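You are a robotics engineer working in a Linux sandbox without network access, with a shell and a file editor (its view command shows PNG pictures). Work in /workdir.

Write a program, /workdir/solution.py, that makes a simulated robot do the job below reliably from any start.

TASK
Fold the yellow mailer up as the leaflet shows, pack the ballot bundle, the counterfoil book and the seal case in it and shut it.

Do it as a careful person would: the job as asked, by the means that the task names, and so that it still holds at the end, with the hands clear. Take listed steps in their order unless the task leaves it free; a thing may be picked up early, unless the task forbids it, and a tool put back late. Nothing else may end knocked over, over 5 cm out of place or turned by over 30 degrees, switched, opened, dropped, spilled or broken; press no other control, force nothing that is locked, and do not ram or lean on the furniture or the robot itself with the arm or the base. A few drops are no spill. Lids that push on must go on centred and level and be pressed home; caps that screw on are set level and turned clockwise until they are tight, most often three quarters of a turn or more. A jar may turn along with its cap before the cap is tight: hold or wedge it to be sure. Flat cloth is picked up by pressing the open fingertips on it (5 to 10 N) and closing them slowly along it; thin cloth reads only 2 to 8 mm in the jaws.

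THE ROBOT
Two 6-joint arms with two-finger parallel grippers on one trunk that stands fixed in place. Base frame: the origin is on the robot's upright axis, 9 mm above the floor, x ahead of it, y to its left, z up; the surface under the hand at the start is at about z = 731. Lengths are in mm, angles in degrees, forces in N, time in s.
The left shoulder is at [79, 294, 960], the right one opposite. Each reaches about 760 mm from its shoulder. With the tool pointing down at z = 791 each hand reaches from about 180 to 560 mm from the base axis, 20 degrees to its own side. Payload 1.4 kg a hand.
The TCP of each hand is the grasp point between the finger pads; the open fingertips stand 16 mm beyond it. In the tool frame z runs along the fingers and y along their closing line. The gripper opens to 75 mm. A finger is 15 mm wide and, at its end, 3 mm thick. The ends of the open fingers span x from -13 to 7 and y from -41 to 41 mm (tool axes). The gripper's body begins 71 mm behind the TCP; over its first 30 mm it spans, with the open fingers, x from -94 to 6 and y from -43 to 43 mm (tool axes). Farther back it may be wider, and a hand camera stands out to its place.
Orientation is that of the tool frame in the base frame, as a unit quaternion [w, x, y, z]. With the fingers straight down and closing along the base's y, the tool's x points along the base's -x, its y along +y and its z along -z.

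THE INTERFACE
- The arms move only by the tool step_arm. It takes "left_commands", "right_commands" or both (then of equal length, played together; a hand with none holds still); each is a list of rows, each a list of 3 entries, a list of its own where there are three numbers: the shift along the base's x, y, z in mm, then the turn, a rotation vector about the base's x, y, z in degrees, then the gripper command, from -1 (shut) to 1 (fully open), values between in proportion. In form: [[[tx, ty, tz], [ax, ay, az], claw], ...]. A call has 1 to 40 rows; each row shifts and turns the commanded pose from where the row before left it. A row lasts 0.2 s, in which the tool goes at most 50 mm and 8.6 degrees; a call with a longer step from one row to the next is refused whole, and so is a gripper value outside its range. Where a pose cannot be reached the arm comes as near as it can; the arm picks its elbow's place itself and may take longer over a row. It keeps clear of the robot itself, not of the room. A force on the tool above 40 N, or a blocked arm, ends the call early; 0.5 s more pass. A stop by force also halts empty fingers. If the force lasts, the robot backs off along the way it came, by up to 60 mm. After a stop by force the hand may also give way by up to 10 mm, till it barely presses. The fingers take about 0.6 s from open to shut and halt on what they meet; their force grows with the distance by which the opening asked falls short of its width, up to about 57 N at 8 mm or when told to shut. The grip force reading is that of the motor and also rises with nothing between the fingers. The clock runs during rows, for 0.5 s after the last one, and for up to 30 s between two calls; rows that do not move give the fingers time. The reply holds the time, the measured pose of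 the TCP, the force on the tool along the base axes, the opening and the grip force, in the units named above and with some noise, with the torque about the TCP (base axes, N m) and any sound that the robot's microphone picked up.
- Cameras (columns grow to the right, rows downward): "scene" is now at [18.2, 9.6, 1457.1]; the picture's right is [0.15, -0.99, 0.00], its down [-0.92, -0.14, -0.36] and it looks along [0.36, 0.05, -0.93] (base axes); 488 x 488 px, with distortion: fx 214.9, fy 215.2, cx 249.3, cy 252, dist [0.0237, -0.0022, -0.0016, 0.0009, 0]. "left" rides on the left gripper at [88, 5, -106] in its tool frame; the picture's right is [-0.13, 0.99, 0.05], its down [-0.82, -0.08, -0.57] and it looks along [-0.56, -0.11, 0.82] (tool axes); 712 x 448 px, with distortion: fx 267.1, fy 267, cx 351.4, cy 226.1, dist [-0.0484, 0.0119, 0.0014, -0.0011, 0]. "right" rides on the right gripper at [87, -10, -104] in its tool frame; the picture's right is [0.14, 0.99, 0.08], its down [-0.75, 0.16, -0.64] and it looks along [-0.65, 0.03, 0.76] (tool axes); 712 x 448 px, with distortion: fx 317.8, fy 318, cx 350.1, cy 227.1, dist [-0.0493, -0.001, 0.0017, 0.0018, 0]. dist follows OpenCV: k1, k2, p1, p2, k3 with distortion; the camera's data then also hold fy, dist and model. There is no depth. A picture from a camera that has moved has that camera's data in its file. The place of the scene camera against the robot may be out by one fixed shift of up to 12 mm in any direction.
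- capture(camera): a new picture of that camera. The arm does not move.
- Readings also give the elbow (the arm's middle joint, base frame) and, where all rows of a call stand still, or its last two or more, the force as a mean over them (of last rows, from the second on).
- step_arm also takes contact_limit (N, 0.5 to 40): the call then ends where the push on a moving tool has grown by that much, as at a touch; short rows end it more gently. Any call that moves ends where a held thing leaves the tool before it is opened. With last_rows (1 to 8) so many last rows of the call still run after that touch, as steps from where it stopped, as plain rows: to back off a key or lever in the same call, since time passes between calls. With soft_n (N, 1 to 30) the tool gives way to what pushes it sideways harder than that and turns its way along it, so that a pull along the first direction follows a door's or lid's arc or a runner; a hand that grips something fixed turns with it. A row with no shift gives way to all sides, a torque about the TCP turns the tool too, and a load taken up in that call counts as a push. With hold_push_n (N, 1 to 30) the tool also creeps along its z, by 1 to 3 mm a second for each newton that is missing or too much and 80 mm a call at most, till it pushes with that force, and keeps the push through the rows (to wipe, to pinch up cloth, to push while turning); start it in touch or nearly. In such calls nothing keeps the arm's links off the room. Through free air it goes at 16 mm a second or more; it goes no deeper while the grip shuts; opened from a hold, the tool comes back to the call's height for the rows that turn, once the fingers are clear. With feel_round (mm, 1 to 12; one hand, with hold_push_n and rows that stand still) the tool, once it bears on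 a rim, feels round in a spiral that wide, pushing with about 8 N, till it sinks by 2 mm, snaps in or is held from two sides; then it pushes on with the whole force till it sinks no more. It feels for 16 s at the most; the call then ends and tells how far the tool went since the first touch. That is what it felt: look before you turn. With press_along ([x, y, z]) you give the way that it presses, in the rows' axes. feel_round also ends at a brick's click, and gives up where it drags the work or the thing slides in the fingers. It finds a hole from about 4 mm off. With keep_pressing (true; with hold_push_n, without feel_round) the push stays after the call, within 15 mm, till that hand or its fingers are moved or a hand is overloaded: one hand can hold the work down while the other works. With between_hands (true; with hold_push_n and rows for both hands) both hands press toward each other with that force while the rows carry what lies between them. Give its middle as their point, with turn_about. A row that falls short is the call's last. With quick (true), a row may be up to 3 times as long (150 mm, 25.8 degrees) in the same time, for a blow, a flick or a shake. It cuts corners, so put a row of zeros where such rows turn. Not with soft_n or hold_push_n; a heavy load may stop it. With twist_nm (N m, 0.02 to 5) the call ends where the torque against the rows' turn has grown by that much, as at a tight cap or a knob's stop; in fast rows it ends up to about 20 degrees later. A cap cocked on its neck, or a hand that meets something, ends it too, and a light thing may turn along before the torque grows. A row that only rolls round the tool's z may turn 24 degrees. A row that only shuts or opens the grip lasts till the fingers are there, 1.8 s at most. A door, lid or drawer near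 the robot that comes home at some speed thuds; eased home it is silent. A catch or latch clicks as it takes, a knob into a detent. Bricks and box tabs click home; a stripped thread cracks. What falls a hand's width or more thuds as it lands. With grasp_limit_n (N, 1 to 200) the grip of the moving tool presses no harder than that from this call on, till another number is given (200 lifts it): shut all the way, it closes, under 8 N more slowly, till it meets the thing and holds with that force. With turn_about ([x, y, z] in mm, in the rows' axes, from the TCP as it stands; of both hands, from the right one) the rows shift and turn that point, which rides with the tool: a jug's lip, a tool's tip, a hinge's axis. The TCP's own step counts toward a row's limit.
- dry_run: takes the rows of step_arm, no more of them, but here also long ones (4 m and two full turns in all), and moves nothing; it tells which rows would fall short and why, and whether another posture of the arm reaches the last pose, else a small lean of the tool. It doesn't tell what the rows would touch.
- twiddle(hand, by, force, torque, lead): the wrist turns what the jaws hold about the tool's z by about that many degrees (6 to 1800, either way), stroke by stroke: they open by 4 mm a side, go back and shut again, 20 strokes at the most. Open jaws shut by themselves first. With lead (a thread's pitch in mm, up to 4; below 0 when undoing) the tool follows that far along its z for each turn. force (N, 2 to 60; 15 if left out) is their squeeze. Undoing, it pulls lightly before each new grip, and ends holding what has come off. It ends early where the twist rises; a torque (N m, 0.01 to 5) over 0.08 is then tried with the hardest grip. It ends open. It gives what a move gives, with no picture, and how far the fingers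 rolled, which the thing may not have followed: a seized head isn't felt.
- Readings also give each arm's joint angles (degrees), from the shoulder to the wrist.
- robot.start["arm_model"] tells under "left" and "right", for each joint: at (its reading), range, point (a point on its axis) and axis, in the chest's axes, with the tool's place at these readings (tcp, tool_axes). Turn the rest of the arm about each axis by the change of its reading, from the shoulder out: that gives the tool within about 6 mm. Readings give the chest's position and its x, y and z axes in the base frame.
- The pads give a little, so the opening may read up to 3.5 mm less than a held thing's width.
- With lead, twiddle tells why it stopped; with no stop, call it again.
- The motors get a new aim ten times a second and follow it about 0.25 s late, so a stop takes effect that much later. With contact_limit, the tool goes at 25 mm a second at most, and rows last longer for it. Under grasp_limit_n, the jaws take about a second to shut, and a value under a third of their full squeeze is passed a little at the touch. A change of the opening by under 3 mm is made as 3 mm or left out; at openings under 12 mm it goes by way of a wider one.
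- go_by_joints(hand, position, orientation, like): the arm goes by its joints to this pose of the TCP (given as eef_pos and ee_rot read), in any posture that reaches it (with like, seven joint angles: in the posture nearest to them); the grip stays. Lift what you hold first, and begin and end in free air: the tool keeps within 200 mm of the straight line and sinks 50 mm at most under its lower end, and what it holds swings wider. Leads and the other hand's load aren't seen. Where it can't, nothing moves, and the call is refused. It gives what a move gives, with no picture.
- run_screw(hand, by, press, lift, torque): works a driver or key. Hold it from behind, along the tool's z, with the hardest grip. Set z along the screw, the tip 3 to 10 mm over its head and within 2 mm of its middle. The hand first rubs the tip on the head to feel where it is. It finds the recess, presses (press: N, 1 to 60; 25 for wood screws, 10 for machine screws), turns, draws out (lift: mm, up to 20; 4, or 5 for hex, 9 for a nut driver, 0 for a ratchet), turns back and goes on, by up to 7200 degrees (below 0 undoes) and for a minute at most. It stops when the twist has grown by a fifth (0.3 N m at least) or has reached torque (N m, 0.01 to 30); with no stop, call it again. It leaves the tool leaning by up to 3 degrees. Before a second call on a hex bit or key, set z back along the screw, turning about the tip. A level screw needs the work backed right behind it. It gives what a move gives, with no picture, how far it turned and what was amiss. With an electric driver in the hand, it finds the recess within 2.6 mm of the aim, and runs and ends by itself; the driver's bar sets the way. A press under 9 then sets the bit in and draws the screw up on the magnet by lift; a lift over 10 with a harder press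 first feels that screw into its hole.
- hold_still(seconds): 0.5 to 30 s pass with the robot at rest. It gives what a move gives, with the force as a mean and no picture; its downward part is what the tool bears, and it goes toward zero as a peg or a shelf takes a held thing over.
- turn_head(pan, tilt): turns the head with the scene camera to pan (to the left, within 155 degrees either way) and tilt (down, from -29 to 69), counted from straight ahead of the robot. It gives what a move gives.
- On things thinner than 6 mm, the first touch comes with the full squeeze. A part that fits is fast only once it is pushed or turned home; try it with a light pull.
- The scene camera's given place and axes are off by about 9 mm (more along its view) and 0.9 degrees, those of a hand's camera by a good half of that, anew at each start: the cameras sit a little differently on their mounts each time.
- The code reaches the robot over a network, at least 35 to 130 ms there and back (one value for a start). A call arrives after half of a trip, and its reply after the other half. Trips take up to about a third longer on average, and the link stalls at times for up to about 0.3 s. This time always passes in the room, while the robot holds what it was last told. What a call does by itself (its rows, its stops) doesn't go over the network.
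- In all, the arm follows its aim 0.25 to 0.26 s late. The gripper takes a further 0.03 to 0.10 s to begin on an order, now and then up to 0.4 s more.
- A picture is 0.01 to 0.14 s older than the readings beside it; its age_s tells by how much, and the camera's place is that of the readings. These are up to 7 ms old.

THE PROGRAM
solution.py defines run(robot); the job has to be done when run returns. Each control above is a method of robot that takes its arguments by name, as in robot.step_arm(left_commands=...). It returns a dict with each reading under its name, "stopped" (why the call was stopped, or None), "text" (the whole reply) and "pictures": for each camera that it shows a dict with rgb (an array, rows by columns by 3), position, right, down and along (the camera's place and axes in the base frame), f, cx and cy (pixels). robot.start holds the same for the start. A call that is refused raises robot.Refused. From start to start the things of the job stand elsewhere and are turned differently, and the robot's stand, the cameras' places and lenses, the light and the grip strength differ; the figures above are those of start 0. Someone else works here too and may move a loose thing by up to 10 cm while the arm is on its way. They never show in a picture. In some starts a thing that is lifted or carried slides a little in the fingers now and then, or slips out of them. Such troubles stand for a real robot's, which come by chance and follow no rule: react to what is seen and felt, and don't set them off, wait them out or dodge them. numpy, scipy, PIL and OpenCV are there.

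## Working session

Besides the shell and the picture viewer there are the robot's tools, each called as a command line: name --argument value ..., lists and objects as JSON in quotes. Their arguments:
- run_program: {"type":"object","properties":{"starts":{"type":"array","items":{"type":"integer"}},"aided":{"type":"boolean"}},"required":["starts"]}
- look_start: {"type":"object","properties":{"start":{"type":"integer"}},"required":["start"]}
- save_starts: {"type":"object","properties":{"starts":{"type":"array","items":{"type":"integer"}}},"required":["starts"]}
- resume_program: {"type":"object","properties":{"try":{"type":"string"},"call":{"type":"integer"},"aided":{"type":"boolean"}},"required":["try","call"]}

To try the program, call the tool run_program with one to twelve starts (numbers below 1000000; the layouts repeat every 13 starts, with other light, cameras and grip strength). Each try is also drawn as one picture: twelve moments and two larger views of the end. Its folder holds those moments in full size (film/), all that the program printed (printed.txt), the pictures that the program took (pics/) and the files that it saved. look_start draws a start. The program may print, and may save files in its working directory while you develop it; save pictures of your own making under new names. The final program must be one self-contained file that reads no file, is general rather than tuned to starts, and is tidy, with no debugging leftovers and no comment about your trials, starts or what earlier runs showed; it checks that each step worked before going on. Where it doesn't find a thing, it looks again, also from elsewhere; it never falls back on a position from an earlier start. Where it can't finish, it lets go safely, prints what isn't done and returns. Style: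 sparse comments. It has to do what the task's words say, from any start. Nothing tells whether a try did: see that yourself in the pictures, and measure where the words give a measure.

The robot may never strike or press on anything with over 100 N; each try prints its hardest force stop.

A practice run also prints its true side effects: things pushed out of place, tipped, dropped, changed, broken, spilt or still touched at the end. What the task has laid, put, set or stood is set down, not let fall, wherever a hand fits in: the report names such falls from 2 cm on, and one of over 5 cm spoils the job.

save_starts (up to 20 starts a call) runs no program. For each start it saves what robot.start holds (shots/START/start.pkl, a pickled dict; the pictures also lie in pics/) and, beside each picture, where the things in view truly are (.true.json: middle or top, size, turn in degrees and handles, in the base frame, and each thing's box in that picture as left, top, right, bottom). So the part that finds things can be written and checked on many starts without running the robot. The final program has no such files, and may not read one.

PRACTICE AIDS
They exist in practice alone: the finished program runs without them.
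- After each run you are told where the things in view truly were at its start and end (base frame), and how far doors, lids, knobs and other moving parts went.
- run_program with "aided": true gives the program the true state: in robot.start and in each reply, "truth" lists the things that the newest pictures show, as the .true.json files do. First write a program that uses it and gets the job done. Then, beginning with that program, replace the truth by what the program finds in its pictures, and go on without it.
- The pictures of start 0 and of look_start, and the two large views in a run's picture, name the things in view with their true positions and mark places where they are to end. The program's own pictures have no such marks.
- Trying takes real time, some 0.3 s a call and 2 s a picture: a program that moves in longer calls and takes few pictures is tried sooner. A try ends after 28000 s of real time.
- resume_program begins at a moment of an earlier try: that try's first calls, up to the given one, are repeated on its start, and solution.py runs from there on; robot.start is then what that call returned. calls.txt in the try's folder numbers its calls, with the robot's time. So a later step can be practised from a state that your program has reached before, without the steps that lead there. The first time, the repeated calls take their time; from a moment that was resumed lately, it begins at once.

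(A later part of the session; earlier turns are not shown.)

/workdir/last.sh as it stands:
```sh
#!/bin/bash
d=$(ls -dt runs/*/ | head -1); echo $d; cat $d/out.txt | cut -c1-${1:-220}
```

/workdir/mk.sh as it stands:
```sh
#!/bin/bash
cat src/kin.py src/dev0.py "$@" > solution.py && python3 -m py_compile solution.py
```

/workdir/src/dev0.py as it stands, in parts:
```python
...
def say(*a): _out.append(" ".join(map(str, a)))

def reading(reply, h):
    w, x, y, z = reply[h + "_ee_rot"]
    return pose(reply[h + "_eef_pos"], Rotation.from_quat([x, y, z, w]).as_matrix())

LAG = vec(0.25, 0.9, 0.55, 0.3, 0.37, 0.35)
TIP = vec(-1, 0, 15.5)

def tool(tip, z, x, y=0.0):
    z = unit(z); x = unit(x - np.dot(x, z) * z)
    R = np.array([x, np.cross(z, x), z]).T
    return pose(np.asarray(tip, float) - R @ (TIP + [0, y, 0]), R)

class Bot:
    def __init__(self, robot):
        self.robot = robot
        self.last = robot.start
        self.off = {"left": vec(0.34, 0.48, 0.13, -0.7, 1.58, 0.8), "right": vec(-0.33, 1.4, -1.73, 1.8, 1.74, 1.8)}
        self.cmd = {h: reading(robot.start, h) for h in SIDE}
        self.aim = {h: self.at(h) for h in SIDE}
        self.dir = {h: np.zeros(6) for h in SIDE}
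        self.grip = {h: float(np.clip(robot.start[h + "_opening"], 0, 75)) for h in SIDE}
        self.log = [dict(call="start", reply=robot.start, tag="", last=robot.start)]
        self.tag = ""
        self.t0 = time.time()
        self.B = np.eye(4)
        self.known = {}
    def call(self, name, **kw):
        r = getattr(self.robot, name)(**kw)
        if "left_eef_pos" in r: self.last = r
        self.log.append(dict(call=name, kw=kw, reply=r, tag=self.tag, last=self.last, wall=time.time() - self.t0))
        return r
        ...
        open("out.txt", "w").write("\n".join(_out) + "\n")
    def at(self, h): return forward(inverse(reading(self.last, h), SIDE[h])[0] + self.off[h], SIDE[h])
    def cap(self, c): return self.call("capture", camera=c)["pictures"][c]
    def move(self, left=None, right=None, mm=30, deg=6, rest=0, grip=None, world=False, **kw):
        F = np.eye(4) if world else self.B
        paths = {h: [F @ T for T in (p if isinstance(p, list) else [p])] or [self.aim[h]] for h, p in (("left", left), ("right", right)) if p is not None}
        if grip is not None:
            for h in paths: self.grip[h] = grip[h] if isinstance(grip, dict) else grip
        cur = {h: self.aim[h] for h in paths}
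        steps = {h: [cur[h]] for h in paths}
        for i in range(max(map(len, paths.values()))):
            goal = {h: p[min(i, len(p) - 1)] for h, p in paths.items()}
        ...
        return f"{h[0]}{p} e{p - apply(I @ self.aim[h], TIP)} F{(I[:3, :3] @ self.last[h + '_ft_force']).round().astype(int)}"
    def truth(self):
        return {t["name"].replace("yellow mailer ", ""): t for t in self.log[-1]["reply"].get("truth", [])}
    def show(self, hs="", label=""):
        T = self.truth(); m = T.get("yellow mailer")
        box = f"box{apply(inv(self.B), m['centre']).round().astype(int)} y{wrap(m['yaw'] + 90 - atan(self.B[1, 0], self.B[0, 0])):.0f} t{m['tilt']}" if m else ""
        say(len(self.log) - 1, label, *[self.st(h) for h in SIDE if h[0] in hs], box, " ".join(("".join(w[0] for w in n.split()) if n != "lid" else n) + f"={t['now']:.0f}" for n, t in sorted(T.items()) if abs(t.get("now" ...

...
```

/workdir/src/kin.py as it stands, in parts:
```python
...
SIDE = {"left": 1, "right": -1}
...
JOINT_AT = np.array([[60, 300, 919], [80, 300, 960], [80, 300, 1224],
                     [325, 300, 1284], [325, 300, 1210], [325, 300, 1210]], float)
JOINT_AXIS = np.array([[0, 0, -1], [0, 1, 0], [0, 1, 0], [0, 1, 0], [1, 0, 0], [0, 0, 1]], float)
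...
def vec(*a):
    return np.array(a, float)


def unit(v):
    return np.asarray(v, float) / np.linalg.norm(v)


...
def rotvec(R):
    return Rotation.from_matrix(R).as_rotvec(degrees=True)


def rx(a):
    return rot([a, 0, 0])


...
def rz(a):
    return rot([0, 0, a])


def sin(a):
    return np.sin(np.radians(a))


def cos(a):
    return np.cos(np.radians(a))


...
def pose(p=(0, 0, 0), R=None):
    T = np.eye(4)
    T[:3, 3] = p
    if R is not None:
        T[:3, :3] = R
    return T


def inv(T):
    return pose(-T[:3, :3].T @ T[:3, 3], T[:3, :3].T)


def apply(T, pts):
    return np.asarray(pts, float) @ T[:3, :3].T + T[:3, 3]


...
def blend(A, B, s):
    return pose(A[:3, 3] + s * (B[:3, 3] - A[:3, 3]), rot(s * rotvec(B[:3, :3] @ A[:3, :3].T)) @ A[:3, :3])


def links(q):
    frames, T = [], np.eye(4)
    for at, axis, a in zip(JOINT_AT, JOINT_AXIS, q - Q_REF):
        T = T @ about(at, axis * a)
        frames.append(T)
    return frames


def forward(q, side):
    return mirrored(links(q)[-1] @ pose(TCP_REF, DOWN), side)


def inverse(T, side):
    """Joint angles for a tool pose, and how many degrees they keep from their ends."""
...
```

```bash
cd /workdir && cat >> src/kin.py <<'E'


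def jacobian(q, side, point):
    """Millimetres that a point of the hand goes for each radian of each joint."""
    flip = vec(1, side, 1)
    return np.array([np.cross(T[:3, :3] @ axis, point * flip - apply(T, at)) * flip
                     for T, at, axis in zip(links(q), JOINT_AT, JOINT_AXIS)]).T
E
cat > tmp/kp.py <<'E'
exec(open('tmp/fitlib.py').read())
import glob
np.set_printoptions(precision=2)
for h in SIDE:
  X=[];Y=[]
  for run in sorted(glob.glob('runs/0*/log.pkl')):
    L=pickle.load(open(run,'rb'))
    for i,e in enumerate(L):
        if e['reply'].get('stopped') or 'out of reach' in e['reply']['text']: break
        if 'cmd' in e:
            s=SIDE[h];T=reading(e['reply'],h)
            qc=inverse(e['cmd'][h],s)[0];q=inverse(T,s)[0]
            ax=np.array([F[:3,:3]@a for F,a in zip(links(q),JOINT_AXIS)])*vec(s,1,s)
            tau=jacobian(q,s,T[:3,3]).T@e['reply'][h+'_ft_force']/1000+ax@e['reply'][h+'_ft_torque']
            X.append(np.radians(q-qc));Y.append(tau)
  X=np.array(X);Y=np.array(Y)
  k=(X*Y).sum(0)/(X*X).sum(0);print(h,len(X),k,'resid',(Y-X*k).std(0),'range',np.abs(Y).max(0))
  print(np.linalg.lstsq(X,Y,rcond=None)[0].T.round(1))
E
python3 tmp/kp.py
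```

```text
left 237 [63.16 18.04 38.91 11.22 10.96  8.56] resid [0.3  0.51 0.39 0.33 0.14 0.05] range [5.92 2.92 1.5  2.26 3.3  0.81]
[[ 48.4   4.    9.9   3.3 -10.1  -5.8]
 [ 38.7  21.1  29.9  -5.4  -0.2 -23. ]
 [ 29.2  -0.9  39.9   7.2  -0.7 -21.6]
 [  4.7 -11.8  16.8   8.1  -0.1  -5.7]
 [-12.    1.9   1.1  -0.4   7.   -2.2]
 [  4.   -0.6   0.2   0.6  -1.1   3.2]]
right 237 [70.98 71.39 76.97  8.92 14.3   1.65] resid [0.28 0.61 0.4  0.23 0.12 0.04] range [2.14 7.42 1.69 1.08 0.83 0.19]
[[ 16.4  -1.5 -12.7 -12.8   9.5  -0.7]
 [  0.6  19.7  14.2 -42.9  21.4  -7.9]
 [-12.6   0.8  34.9  -9.7   5.1  -7.9]
 [ -9.7 -14.4  10.5  -5.2   4.4  -8.7]
 [ -2.6  -0.7  -2.1  -4.3   8.6  -0.1]
 [ -1.    0.2   0.8   0.1  -0.4   2.2]]
```

```bash
cd /workdir && python3 - <<'E'
s=open('src/dev0.py').read()
a=s.index("def tool(");z=s.index("class Bot")
s=s[:a]+'''GAIN = vec(80, 80, 80, 10, 10, 10)

class Aim:
    """Pose of the point between the fingertips, the opening, and the force to put on what they touch."""
    def __init__(self, T, grip=0.0, force=(0, 0, 0)):
        self.T, self.grip, self.force = T, grip, np.asarray(force, float)
    def within(self, F):
        return Aim(F @ self.T, self.grip, F[:3, :3] @ self.force)
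    def mirrored(self, side):
        return Aim(mirrored(self.T, side), self.grip, self.force * [1, side, 1])
    def but(self, shift=(0, 0, 0), grip=None, force=(0, 0, 0)):
        return Aim(pose(shift) @ self.T, self.grip if grip is None else grip, force)
    def toward(self, o, s):
        return Aim(blend(self.T, o.T, s), self.grip + s * (o.grip - self.grip), self.force + s * (o.force - self.force))

def tool(tip, z, x, grip=0.0, finger=0, force=(0, 0, 0)):
    z = unit(z); x = unit(x - np.dot(x, z) * z)
    R = np.array([x, np.cross(z, x), z]).T
    return Aim(pose(np.asarray(tip, float) - R[:, 1] * finger * grip / 2, R), grip, force)

'''+s[z:]
a=s.index("    def move(");z=s.index("    def truth(")
s=s[:a]+'''    def here(self, h): return self.aim[h].within(inv(self.B))
    def move(self, left=None, right=None, mm=30, deg=6, rest=0, world=False, **kw):
        F = np.eye(4) if world else self.B
        paths = {h: [A.within(F) for A in (p if isinstance(p, list) else [p])] or [self.aim[h]] for h, p in (("left", left), ("right", right)) if p is not None}
        cur = {h: self.aim[h] for h in paths}
        steps = {h: [cur[h]] for h in paths}
        for i in range(max(map(len, paths.values()))):
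            goal = {h: p[min(i, len(p) - 1)] for h, p in paths.items()}
            n = max(max(np.linalg.norm(goal[h].T[:3, 3] - cur[h].T[:3, 3]) / mm, np.linalg.norm(rotvec(goal[h].T[:3, :3] @ cur[h].T[:3, :3].T)) / deg,
                        np.linalg.norm(goal[h].force - cur[h].force) / 2, abs(goal[h].grip - cur[h].grip) / 25) for h in paths)
            n = max(1, int(np.ceil(n)))
            for h in paths:
                steps[h] += [cur[h].toward(goal[h], (k + 1) / n) for k in range(n)]
            cur = goal
        cmds = {}
        for h in paths:
            steps[h] += [cur[h]] * rest
            iks = [inverse(A.T @ pose(-TIP), SIDE[h]) for A in steps[h]]
            w = min(iks, key=lambda k: k[1])
            if w[1] < 1: say("!! reach", self.tag, h, w)
            cmds[h] = [self.cmd[h]]
            for (q0, _), (q1, _), A in zip(iks, iks[1:], steps[h][1:]):
                self.dir[h] = np.clip(self.dir[h] + (q1 - q0) / 0.25, -1, 1)
                give = np.degrees(jacobian(q1, SIDE[h], A.T[:3, 3]).T @ A.force / 1000 / GAIN)
                cmds[h].append(forward(q1 - self.off[h] + LAG * self.dir[h] + give, SIDE[h]))
        total = len(steps[h]) - 1
        for a in range(0, total, 40):
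            b = min(a + 40, total)
            rows = {h + "_commands": [[(B[:3, 3] - A[:3, 3]).tolist(), rotvec(B[:3, :3] @ A[:3, :3].T).tolist(), S.grip / 37.5 - 1] for A, B, S in zip(cmds[h][a:b], cmds[h][a + 1:b + 1], steps[h][a + 1:b + 1])] for h in paths}
            r = self.call("step_arm", **rows, quick=True, **kw)
            extra = [l for l in r["text"].split("\\n") if not l.startswith(("t:", "left_", "right_", "chest", "head pan", "left joints allow", "right joints allow", "stops so"))]
            if extra or r["stopped"]: say("  >>", len(self.log) - 1, self.tag, extra)
            if r["stopped"] or "out of reach" in r["text"]:
                for h in paths: self.cmd[h] = reading(r, h); self.aim[h] = Aim(self.at(h), steps[h][b].grip)
                self.log[-1]["cmd"] = dict(self.cmd)
                raise Halt()
            for h in paths: self.cmd[h] = cmds[h][b]; self.aim[h] = steps[h][b]
            self.log[-1].update(cmd=dict(self.cmd), aim={h: A.T for h, A in self.aim.items()}, at={h: self.at(h) for h in SIDE}, B=self.B)
        return r
    def tip(self, h): return (inv(self.B) @ self.at(h))[:3, 3]
    def err(self, h): return self.tip(h) - self.here(h).T[:3, 3]
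    def st(self, h):
        return f"{h[0]}{self.tip(h)} e{self.err(h)} F{(self.B[:3, :3].T @ self.last[h + '_ft_force']).round().astype(int)}"
'''+s[z:]
s=s.replace("self.off[h], SIDE[h])\n    def cap","self.off[h], SIDE[h]) @ pose(TIP)\n    def cap").replace("self.aim = {h: self.at(h) for h in SIDE}","self.aim = {h: Aim(self.at(h), min(75, robot.start[h + '_opening'])) for h in SIDE}")
s=s.replace("class Bot:","class Halt(Exception): pass\n\nclass Bot:").replace("        main(b)\n","        main(b)\n    except Halt:\n        b.cap('left'); b.cap('right'); b.cap('scene'); b.show('lr', 'HALT')\n")
open('src/dev0.py','w').write(s)
E
cat > exp/e4.py <<'E'
def main(b):
    b.B=pose([376.4,-17.4,732.7],rz(-7.6))
    for u,tops in((-96,(60,90,120,150,175)),(96,(175,))):
      H=lambda z,f=0:tool([u/2,-90,z],[0.3,0.3,-1],[-1,0,0],force=[0,0,-f])
      b.move(right=[b.here('right').but([0,0,30]),H(30),H(10)]);b.move(right=H(0,12),mm=5)
      Lf=lambda v,z,t=45,f=(0,0,0):tool([u,v,z],[0.2*(u>0),-sin(t),-cos(t)],[-1,0,0],20,1,f)
      arc=lambda a,r:Lf(105+r*cos(a)+2*sin(a),r*sin(a)-3*cos(a),45-max(0,a-45)*.15)
      b.move(left=Lf(178,90))
      for t,f in((10,3),(10,5),(0,5),(20,5),(10,8)):
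        b.move(left=Lf(173,15,t))
        b.move(left=Lf(173,-10,t),mm=4); b.show('l',(t,f))
        z0=-10+b.err('left')[2]
        b.move(left=[Lf(173,z0,t,[0,0,-1.5]),Lf(167,z0,t,[0,-2,-1.5]),Lf(166,z0,t,[0,-f,-1.5])],mm=4); b.show('l')
        for aa in((0,10),(20,30,40,50)):
          b.move(left=[Lf(105+61*cos(a),61*sin(a)+z0,t+a*.3,rx(a)@[0,-f,0.5]) for a in aa],mm=3); b.show('l')
        if max(t.get('now',0) for t in b.truth().values())>30: break
      else: return
      b.move(left=[Lf(180,40,20),Lf(180,0)],mm=15); b.show('l')
      prev=3
      for top in tops:
        b.move(left=[arc(a,50) for a in np.linspace(prev,top,10)],mm=8); b.show('l',top)
        if top==175: b.cap('left')
        if u>0: b.move(left=Lf(60,3,25,[0,0,-8]),mm=5);b.call('hold_still',seconds=10); b.show('l')
        prev=max(10,top-130)
        b.move(left=[arc(a,52) for a in np.linspace(top,prev,6)],mm=15); b.show('',('back',prev))
        if top>=150: b.call('hold_still',seconds=5); b.show()
      b.move(left=Lf(178,90))
    b.cap('left');b.cap('scene'); b.show()
E
./mk.sh exp/e4.py
```

```text
(no output)
```

run_program --starts '[0]' --aided true

```text
start 0: the program ran to its end; ended at 5 s after 5 calls; force stops 0; side effects: returns is still touched; picture: runs/013_start0/film.png
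truly, at the start (base frame, mm): yellow mailer middle [376.0, -17.0, 733.0], turned -98.0 degrees; ballot bundle middle [529.0, 334.0, 739.0], turned 98.0 degrees; yellow mailer inside top [380.0, -18.0, 734.0], turned -98.0 degrees; counterfoil book middle [549.0, -268.0, 739.0], turned 46.0 degrees; seal case middle [283.0, 393.0, 739.0], turned 85.0 degrees; yellow mailer left inner wall middle [406.0, 205.0, 733.0], turned to 0.0 degrees (shut 90.0, open 0.0); yellow mailer left wall top middle [401.0, 166.0, 733.0], turned to 0.0 degrees (shut 90.0, open 0.0); yellow mailer left front ear middle [294.0, 130.0, 733.0], turned to -0.0 degrees (shut 90.0, open 0.0); yellow mailer left outer wall middle [396.0, 126.0, 733.0], turned to 0.0 degrees (shut 90.0, open 0.0); yellow mailer left back ear middle [495.0, 103.0, 733.0], turned to 0.0 degrees (shut 90.0, open 0.0); yellow mailer front wall middle [275.0, -4.0, 733.0], turned to 0.0 degrees (shut 90.0, open 0.0); yellow mailer right inner wall middle [347.0, -240.0, 733.0], turned to 0.0 degrees (shut 90.0, open 0.0); yellow mailer right wall top middle [352.0, -201.0, 733.0], turned to 0.0 degrees (shut 90.0, open 0.0); yellow mailer back wall middle [479.0, -31.0, 733.0], turned to 0.0 degrees (shut 90.0, open 0.0); yellow mailer left lid wing middle [596.0, 79.0, 733.0], turned to 0.0 degrees (shut 90.0, open 0.0); yellow mailer right outer wall middle [357.0, -161.0, 733.0], turned to -0.0 degrees (shut 90.0, open 0.0)
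truly, at the end (base frame, mm): yellow mailer middle [376.0, -17.0, 733.0], turned -98.0 degrees; ballot bundle middle [529.0, 334.0, 739.0], turned 98.0 degrees; yellow mailer inside top [380.0, -18.0, 734.0], turned -98.0 degrees; counterfoil book middle [549.0, -268.0, 739.0], turned 46.0 degrees; seal case middle [283.0, 393.0, 739.0], turned 85.0 degrees; yellow mailer right front ear middle [258.0, -138.0, 733.0], turned to -0.0 degrees (shut 90.0, open 0.0); yellow mailer right outer wall middle [357.0, -161.0, 733.0], turned to 0.0 degrees (shut 90.0, open 0.0); yellow mailer right wall top middle [352.0, -201.0, 733.0], turned to 0.0 degrees (shut 90.0, open 0.0); yellow mailer front wall middle [275.0, -4.0, 733.0], turned to 0.0 degrees (shut 90.0, open 0.0); yellow mailer right inner wall middle [347.0, -240.0, 733.0], turned to 0.0 degrees (shut 90.0, open 0.0); yellow mailer right back ear middle [459.0, -165.0, 733.0], turned to -0.0 degrees (shut 90.0, open 0.0); yellow mailer back wall middle [479.0, -31.0, 733.0], turned to 0.0 degrees (shut 90.0, open 0.0); yellow mailer left inner wall middle [406.0, 205.0, 733.0], turned to 0.0 degrees (shut 90.0, open 0.0); yellow mailer left wall top middle [401.0, 166.0, 733.0], turned to 0.0 degrees (shut 90.0, open 0.0); yellow mailer left front ear middle [294.0, 130.0, 733.0], turned to -0.0 degrees (shut 90.0, open 0.0); yellow mailer left outer wall middle [396.0, 126.0, 733.0], turned to 0.0 degrees (shut 90.0, open 0.0)
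truly, parts that move: yellow mailer left inner wall turns from 90 (shut) to 0 (open) degrees: 0 at the start, 0 to 0 on the way, 0 at the end; yellow mailer left wall top turns from 90 (shut) to 0 (open) degrees: 0 at the start, 0 to 0 on the way, 0 at the end; yellow mailer left front ear turns from 90 (shut) to 0 (open) degrees: -0 at the start, -0 to -0 on the way, -0 at the end; yellow mailer left outer wall turns from 90 (shut) to 0 (open) degrees: 0 at the start, 0 to 0 on the way, 0 at the end; yellow mailer left back ear turns from 90 (shut) to 0 (open) degrees: 0 at the start, 0 to 0 on the way, 0 at the end; yellow mailer front wall turns from 90 (shut) to 0 (open) degrees: 0 at the start, 0 to 0 on the way, 0 at the end; yellow mailer right inner wall turns from 90 (shut) to 0 (open) degrees: 0 at the start, 0 to 0 on the way, 0 at the end; yellow mailer right wall top turns from 90 (shut) to 0 (open) degrees: 0 at the start, 0 to 0 on the way, 0 at the end
```

```bash
cd /workdir && ./last.sh
```

```text
runs/013_start0/
  >> 2  ["right hand out of reach, approached as far as the arm can: row 2 (row 2: the arm would meet the robot's body; short by 9.0 mm and 2.0 degrees)"]
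5 HALT l[-65.6 217.1 191.9] e[0.1 0.1 0.1] F[-1 -1  0] r[-50.4 -94.2   4.4] e[0. 0. 0.] F[ 0 -1  3] box[0 0 0] y-0 t0 
wall 5
```

```bash
cd /workdir && sed -i 's/\[0.3,0.3,-1\],\[-1,0,0\],force/[0.15,0.3,-1],[-1,-0.7,0],force/' exp/e4.py && ./mk.sh exp/e4.py
```

```text
(no output)
```

run_program --starts '[0]' --aided true

```text
start 0: the program ran to its end; ended at 165 s after 66 calls; force stops 0; side effects: returns is still touched; picture: runs/014_start0/film.png
truly, at the start (base frame, mm): yellow mailer middle [376.0, -17.0, 733.0], turned -98.0 degrees; ballot bundle middle [529.0, 334.0, 739.0], turned 98.0 degrees; yellow mailer inside top [380.0, -18.0, 734.0], turned -98.0 degrees; counterfoil book middle [549.0, -268.0, 739.0], turned 46.0 degrees; seal case middle [283.0, 393.0, 739.0], turned 85.0 degrees; yellow mailer left inner wall middle [406.0, 205.0, 733.0], turned to 0.0 degrees (shut 90.0, open 0.0); yellow mailer left wall top middle [401.0, 166.0, 733.0], turned to 0.0 degrees (shut 90.0, open 0.0); yellow mailer left front ear middle [294.0, 130.0, 733.0], turned to -0.0 degrees (shut 90.0, open 0.0); yellow mailer left outer wall middle [396.0, 126.0, 733.0], turned to 0.0 degrees (shut 90.0, open 0.0); yellow mailer left back ear middle [495.0, 103.0, 733.0], turned to 0.0 degrees (shut 90.0, open 0.0); yellow mailer front wall middle [275.0, -4.0, 733.0], turned to 0.0 degrees (shut 90.0, open 0.0); yellow mailer right inner wall middle [347.0, -240.0, 733.0], turned to 0.0 degrees (shut 90.0, open 0.0); yellow mailer right wall top middle [352.0, -201.0, 733.0], turned to 0.0 degrees (shut 90.0, open 0.0); yellow mailer back wall middle [479.0, -31.0, 733.0], turned to 0.0 degrees (shut 90.0, open 0.0); yellow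 mailer left lid wing middle [596.0, 79.0, 733.0], turned to 0.0 degrees (shut 90.0, open 0.0); yellow mailer right outer wall middle [357.0, -161.0, 733.0], turned to -0.0 degrees (shut 90.0, open 0.0)
truly, at the end (base frame, mm): yellow mailer middle [377.0, -17.0, 733.0], turned -98.0 degrees; ballot bundle middle [529.0, 334.0, 739.0], turned 98.0 degrees; yellow mailer inside top [381.0, -18.0, 734.0], turned -98.0 degrees; counterfoil book middle [549.0, -268.0, 739.0], turned 46.0 degrees; seal case middle [283.0, 393.0, 739.0], turned 85.0 degrees; yellow mailer right outer wall middle [357.0, -161.0, 733.0], turned to 0.4 degrees (shut 90.0, open 0.0); yellow mailer right back ear middle [459.0, -165.0, 733.0], turned to 0.4 degrees (shut 90.0, open 0.0); yellow mailer right wall top middle [352.0, -200.0, 733.0], turned to 0.0 degrees (shut 90.0, open 0.0); yellow mailer left back ear middle [491.0, 66.0, 762.0], turned to 103.6 degrees (shut 90.0, open 0.0); yellow mailer back wall middle [479.0, -31.0, 733.0], turned to 0.0 degrees (shut 90.0, open 0.0); yellow mailer right inner wall middle [347.0, -239.0, 734.0], turned to 0.0 degrees (shut 90.0, open 0.0); yellow mailer left wall top middle [402.0, 166.0, 733.0], turned to 0.0 degrees (shut 90.0, open 0.0); yellow mailer right front ear middle [258.0, -137.0, 733.0], turned to 0.4 degrees (shut 90.0, open 0.0); yellow mailer left outer wall middle [397.0, 127.0, 733.0], turned to -0.0 degrees (shut 90.0, open 0.0); yellow mailer left inner wall middle [408.0, 205.0, 733.0], turned to -0.0 degrees (shut 90.0, open 0.0); yellow mailer left lid wing middle [597.0, 79.0, 733.0], turned to 0.0 degrees (shut 90.0, open 0.0)
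truly, parts that move: yellow mailer left inner wall turns from 90 (shut) to 0 (open) degrees: 0 at the start, 0 to 0 on the way, -0 at the end; yellow mailer left wall top turns from 90 (shut) to 0 (open) degrees: 0 at the start, 0 to 0 on the way, 0 at the end; yellow mailer left front ear turns from 90 (shut) to 0 (open) degrees: -0 at the start, -0 to 172 on the way, 70.2 at the end; yellow mailer left outer wall turns from 90 (shut) to 0 (open) degrees: 0 at the start, 0 to 0 on the way, -0 at the end; yellow mailer left back ear turns from 90 (shut) to 0 (open) degrees: 0 at the start, 0 to 172 on the way, 103.6 at the end; yellow mailer front wall turns from 90 (shut) to 0 (open) degrees: 0 at the start, 0 to 0 on the way, 0 at the end; yellow mailer right inner wall turns from 90 (shut) to 0 (open) degrees: 0 at the start, 0 to 0 on the way, 0 at the end; yellow mailer right wall top turns from 90 (shut) to 0 (open) degrees: 0 at the start, 0 to 0 on the way, 0 at the end
```

```bash
cd /workdir && ./last.sh
```

```text
runs/014_start0/
5 (10, 3) l[-98.5 163.5  -2.4] e[-2.5  0.3  5.9] F[-1  1  9] box[1 0 0] y-0 t0 
6  l[-97.3 155.1  -1. ] e[-1.3 -1.   1.4] F[-2  3  1] box[1 0 0] y-0 t0 
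7  l[-97.3 155.2   8.9] e[-1.3 -0.1  0.2] F[ 2  2 -1] box[0 0 0] y-0 t0 lfe=8
8  l[-97.5 130.9  47. ] e[-1.5 -4.3  0.2] F[ 2 -1 -1] box[0 0 0] y-0 t0 
10 (10, 5) l[-99.7 163.1  -2.4] e[-3.7 -0.1  5.8] F[-1  1 11] box[0 0 0] y-0 t0 
11  l[-98.1 154.4  -1. ] e[-2.1 -1.7  1.4] F[-1  6  3] box[0 0 0] y-0 t0 
12  l[-97.9 154.3   8.9] e[-1.9 -1.   0.2] F[ 2  4 -2] box[0 0 0] y1 t0 lfe=8
13  l[-98.5 141.8  41.8] e[-2.5  6.6 -5. ] F[0 3 0] box[0 0 0] y1 t0 lfe=40
14  l[-97.  173.1   6. ] e[-1.   0.2 -1.1] F[-1 -2  2] box[0 0 0] y1 t0 lfe=13
15 60 l[-96.3 127.9  45.9] e[-0.3  3.5 -2.7] F[ 2  1 -1] box[0 0 0] y1 t0 lfe=54
16 ('back', 10) box[0 0 0] y1 t0 lfe=24
17 90 l[-94.7 101.8  54.8] e[ 1.3  2.7 -1.4] F[ 0  1 -1] box[0 0 0] y1 t0 lfe=85
18 ('back', 10) box[0 0 0] y1 t0 lfe=27
19 120 l[-95.9  76.8  48.6] e[ 0.1  3.4 -1.8] F[-3  2  2] box[0 0 0] y1 t0 lfe=114
20 ('back', 10) box[0 0 0] y1 t0 lfe=28
21 150 l[-95.2  54.9  31.4] e[ 0.8  0.9 -1.1] F[-3  0  2] box[0 0 0] y1 t0 lfe=146
22 ('back', 20) box[0 0 0] y1 t0 lfe=40
23  box[0 0 0] y1 t0 lfe=40
24 175 l[-95.4  46.2  11.9] e[ 0.6 -0.2  0.3] F[-3  2  1] box[0 0 0] y1 t0 lfe=172
26 ('back', 45) box[0 0 0] y1 t0 lfe=72
27  box[0 0 0] y1 t0 lfe=72
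33 (10, 3) l[ 95.1 163.1  -1.9] e[-0.9 -0.   6.4] F[-3  0  5] box[0 0 0] y1 t0 
34  l[ 94.1 155.5  -0.1] e[-1.9 -0.7  1.8] F[-1  3  1] box[0 0 0] y1 t0 
35  l[ 95.2 155.4   7.2] e[-0.8  0.1 -2. ] F[ 3  2 -1] box[0 0 0] y1 t0 lbe=6
36  l[ 88.6 127.6  41. ] e[-7.4 -7.5 -6.3] F[ 1 -1 -1] box[0 0 0] y1 t0 
38 (10, 5) l[ 94.4 163.6  -1.9] e[-1.6  0.4  6.3] F[-2  1  5] box[0 0 0] y1 t0 
39  l[ 95.1 154.5   0.5] e[-0.9 -1.7  2.5] F[-4  5  1] box[1 0 0] y-0 t0 
40  l[ 92.9 130.4  12.7] e[ -3.1 -24.9   3.5] F[ 2 -1  0] box[1 0 0] y-0 t0 
41  l[ 85.4 122.9  38.9] e[-10.6 -12.2  -8.4] F[2 0 0] box[1 0 0] y-0 t0 
43 (0, 5) l[ 95.7 163.1  -1.3] e[-0.3  0.1  8.7] F[0 1 5] box[1 0 0] y-0 t0 
44  l[ 96.7 126.7   1.1] e[  0.7 -29.3   2.3] F[-3  1  0] box[1 0 0] y-0 t0 
45  l[ 96.2 125.   11.5] e[  0.2 -30.1   1.7] F[ 0 -1  0] box[1 0 0] y-0 t0 
46  l[ 84.7 120.4  37.3] e[-11.3 -14.1 -10.7] F[1 0 0] box[1 0 0] y-0 t0 
48 (20, 5) l[ 95.4 165.1   0.3] e[-0.6  1.5  6.9] F[-2  1  5] box[1 0 0] y-0 t0 
49  l[ 93.5 154.8   1.8] e[-2.5 -1.8  1.5] F[0 5 1] box[1 0 0] y-0 t0 
50  l[ 94.5 155.3   8.4] e[-1.5 -0.6 -3. ] F[ 3  4 -1] box[1 0 0] y-0 t0 lbe=5
51  l[ 86.7 128.1  38.9] e[ -9.3  -7.9 -10.5] F[ 2  0 -1] box[1 0 0] y-0 t0 lbe=4
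53 (10, 8) l[ 96.  163.5  -1.9] e[-0.   0.3  6.3] F[-2  0  3] box[1 0 0] y-0 t0 lbe=1
54  l[ 95.4 152.4   0.6] e[-0.6 -3.7  2.6] F[-2  7  1] box[1 0 0] y-0 t0 lbe=3
55  l[ 95.8 152.4   7.9] e[-0.2 -3.  -1.3] F[ 1  7 -1] box[1 0 0] y-0 t0 lbe=8
56  l[ 89.  128.7  34.9] e[ -7.   -6.5 -12.4] F[2 1 0] box[1 0 0] y-0 t0 lbe=50
57  l[ 96.2 175.3   6. ] e[ 0.2  2.4 -1.1] F[-4 -2  1] box[1 0 0] y-0 t0 lbe=14
58 175 l[96.9 47.2 12.2] e[0.9 0.9 0.5] F[-2  0  1] box[1 0 0] y-0 t0 lbe=172
61  l[97.  51.2  9.3] e[1.  0.3 2.1] F[ 0 -1 10] box[1 0 0] y-0 t0 lbe=172
62 ('back', 45) box[1 0 0] y-0 t0 lbe=104
63  box[1 0 0] y-0 t0 lbe=104
66  box[1 0 0] y-0 t0 lbe=104
wall 218
```

```bash
cd /workdir; ls; ls src exp tmp runs; cat src/kin.py; cat src/cam.py
```

```text
__pycache__
crop.py
exp
last.sh
mk.sh
pics
runs
sheet.py
shots
solution.py
src
start0
tmp
exp:
e1.py
e2.py
e3.py
e4.py
e5.py

runs:
002_start0
004_start0
004_start13
005_start0
006_start0
007_start0
008_start0
009_start0
010_start0
011_start0
012_start0
013_start0
014_start0

src:
cam.py
dev0.py
kin.py

tmp:
D.pkl
D2.pkl
a.png
all.png
fit0.py
fit1.py
fit2.py
fit3.py
fitlib.py
fr.py
kin0.py
kp.py
mean.pkl
rect.py
summ.py
summ2.py
t1.py
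import numpy as np
import cv2
from scipy.spatial.transform import Rotation
from scipy.optimize import least_squares
from scipy import ndimage

SIDE = {"left": 1, "right": -1}
DOWN = np.diag([-1.0, 1.0, -1.0])
MIRROR = np.diag([1.0, -1.0, 1.0])
LIMITS = np.array([[-148, 173], [-88, 118], [2, 175], [-88, 88], [2, 178], [-118, 118]], float)
Q_REF = np.array([0, 0, 90, 90, 90, 0.0])
JOINT_AT = np.array([[60, 300, 919], [80, 300, 960], [80, 300, 1224],
                     [325, 300, 1284], [325, 300, 1210], [325, 300, 1210]], float)
JOINT_AXIS = np.array([[0, 0, -1], [0, 1, 0], [0, 1, 0], [0, 1, 0], [1, 0, 0], [0, 0, 1]], float)
TCP_REF = np.array([281, 300, 1043.7])


def vec(*a):
    return np.array(a, float)


def unit(v):
    return np.asarray(v, float) / np.linalg.norm(v)


def rot(v):
    return cv2.Rodrigues(np.radians(np.asarray(v, float)))[0]


def rotvec(R):
    return Rotation.from_matrix(R).as_rotvec(degrees=True)


def rx(a):
    return rot([a, 0, 0])


def ry(a):
    return rot([0, a, 0])


def rz(a):
    return rot([0, 0, a])


def sin(a):
    return np.sin(np.radians(a))


def cos(a):
    return np.cos(np.radians(a))


def atan(y, x):
    return np.degrees(np.arctan2(y, x))


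def wrap(a):
    return (a + 180) % 360 - 180


def pose(p=(0, 0, 0), R=None):
    T = np.eye(4)
    T[:3, 3] = p
    if R is not None:
        T[:3, :3] = R
    return T


def inv(T):
    return pose(-T[:3, :3].T @ T[:3, 3], T[:3, :3].T)


def apply(T, pts):
    return np.asarray(pts, float) @ T[:3, :3].T + T[:3, 3]


def about(point, turn):
    R = rot(turn)
    return pose(np.asarray(point, float) - R @ point, R)


def mirrored(T, side=-1):
    M = np.diag([1.0, side, 1.0, 1.0])
    return M @ T @ M


def blend(A, B, s):
    return pose(A[:3, 3] + s * (B[:3, 3] - A[:3, 3]), rot(s * rotvec(B[:3, :3] @ A[:3, :3].T)) @ A[:3, :3])


def links(q):
    frames, T = [], np.eye(4)
    for at, axis, a in zip(JOINT_AT, JOINT_AXIS, q - Q_REF):
        T = T @ about(at, axis * a)
        frames.append(T)
    return frames


def forward(q, side):
    return mirrored(links(q)[-1] @ pose(TCP_REF, DOWN), side)


def inverse(T, side):
    """Joint angles for a tool pose, and how many degrees they keep from their ends."""
    T = mirrored(T, side)
    w = apply(T, [-44, 0, -166.3]) - [60, 300, 960]
    turn = atan(w[1], w[0])
    M = rz(-turn) @ T[:3, :3] @ DOWN
    pitch, swing, roll = atan(M[0, 2], M[2, 2]), atan(-M[1, 2], np.hypot(M[1, 0], M[1, 1])), atan(M[1, 0], M[1, 1])
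    r, z = np.hypot(w[0], w[1]) - 20 + 74 * sin(pitch), w[2] + 74 * cos(pitch)
    fore, span = np.hypot(245, 60), np.hypot(r, z)
    bend = np.degrees(np.arccos(np.clip((span ** 2 - 264 ** 2 - fore ** 2) / (2 * 264 * fore), -1, 1)))
    q2 = atan(r, z) - atan(fore * sin(bend), 264 + fore * cos(bend))
    q3 = bend + atan(60, 245)
    q = vec(-turn, q2, q3, pitch + 180 - q2 - q3, 90 + swing, roll)
    return q, min(np.min(q - LIMITS[:, 0]), np.min(LIMITS[:, 1] - q), 264 + fore - span)


def jacobian(q, side, point):
    """Millimetres that a point of the hand goes for each radian of each joint."""
    flip = vec(1, side, 1)
    return np.array([np.cross(T[:3, :3] @ axis, point * flip - apply(T, at)) * flip
                     for T, at, axis in zip(links(q), JOINT_AT, JOINT_AXIS)]).T


class View:
    """A picture with its lens and its place."""

    def __init__(self, pic):
        self.rgb = np.ascontiguousarray(pic["rgb"])
        self.f = vec(pic["f"], pic.get("fy", pic["f"]))
        self.c = vec(pic["cx"], pic["cy"])
        self.dist = np.array(pic.get("dist", np.zeros(5)), float)
        u, _, vt = np.linalg.svd(np.array([pic["right"], pic["down"], pic["along"]], float).T)
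        self.T = pose(pic["position"], u @ vt)

    def project(self, pts, T=None):
        p = apply(inv(self.T if T is None else T), pts)
        z = np.maximum(p[..., 2], 1.0)
        x, y = p[..., 0] / z, p[..., 1] / z
        r = np.minimum(x * x + y * y, 3.5)
        k1, k2, p1, p2, k3 = self.dist
        return np.stack([x * k + 2 * p1 * x * y + p2 * (r + 2 * x * x),
                         y * k + p1 * (r + 2 * y * y) + 2 * p2 * x * y], -1) * self.f + self.c

    def rays(self, px):
        K = np.array([[self.f[0], 0, self.c[0]], [0, self.f[1], self.c[1]], [0, 0, 1]])
        n = cv2.undistortPoints(np.asarray(px, float).reshape(-1, 1, 2), K, self.dist).reshape(-1, 2)
        return np.c_[n, np.ones(len(n))] @ self.T[:3, :3].T

    def on_plane(self, px, z):
        d = self.rays(px)
        return self.T[:3, 3] + d * ((z - self.T[2, 3]) / d[:, 2:])
```

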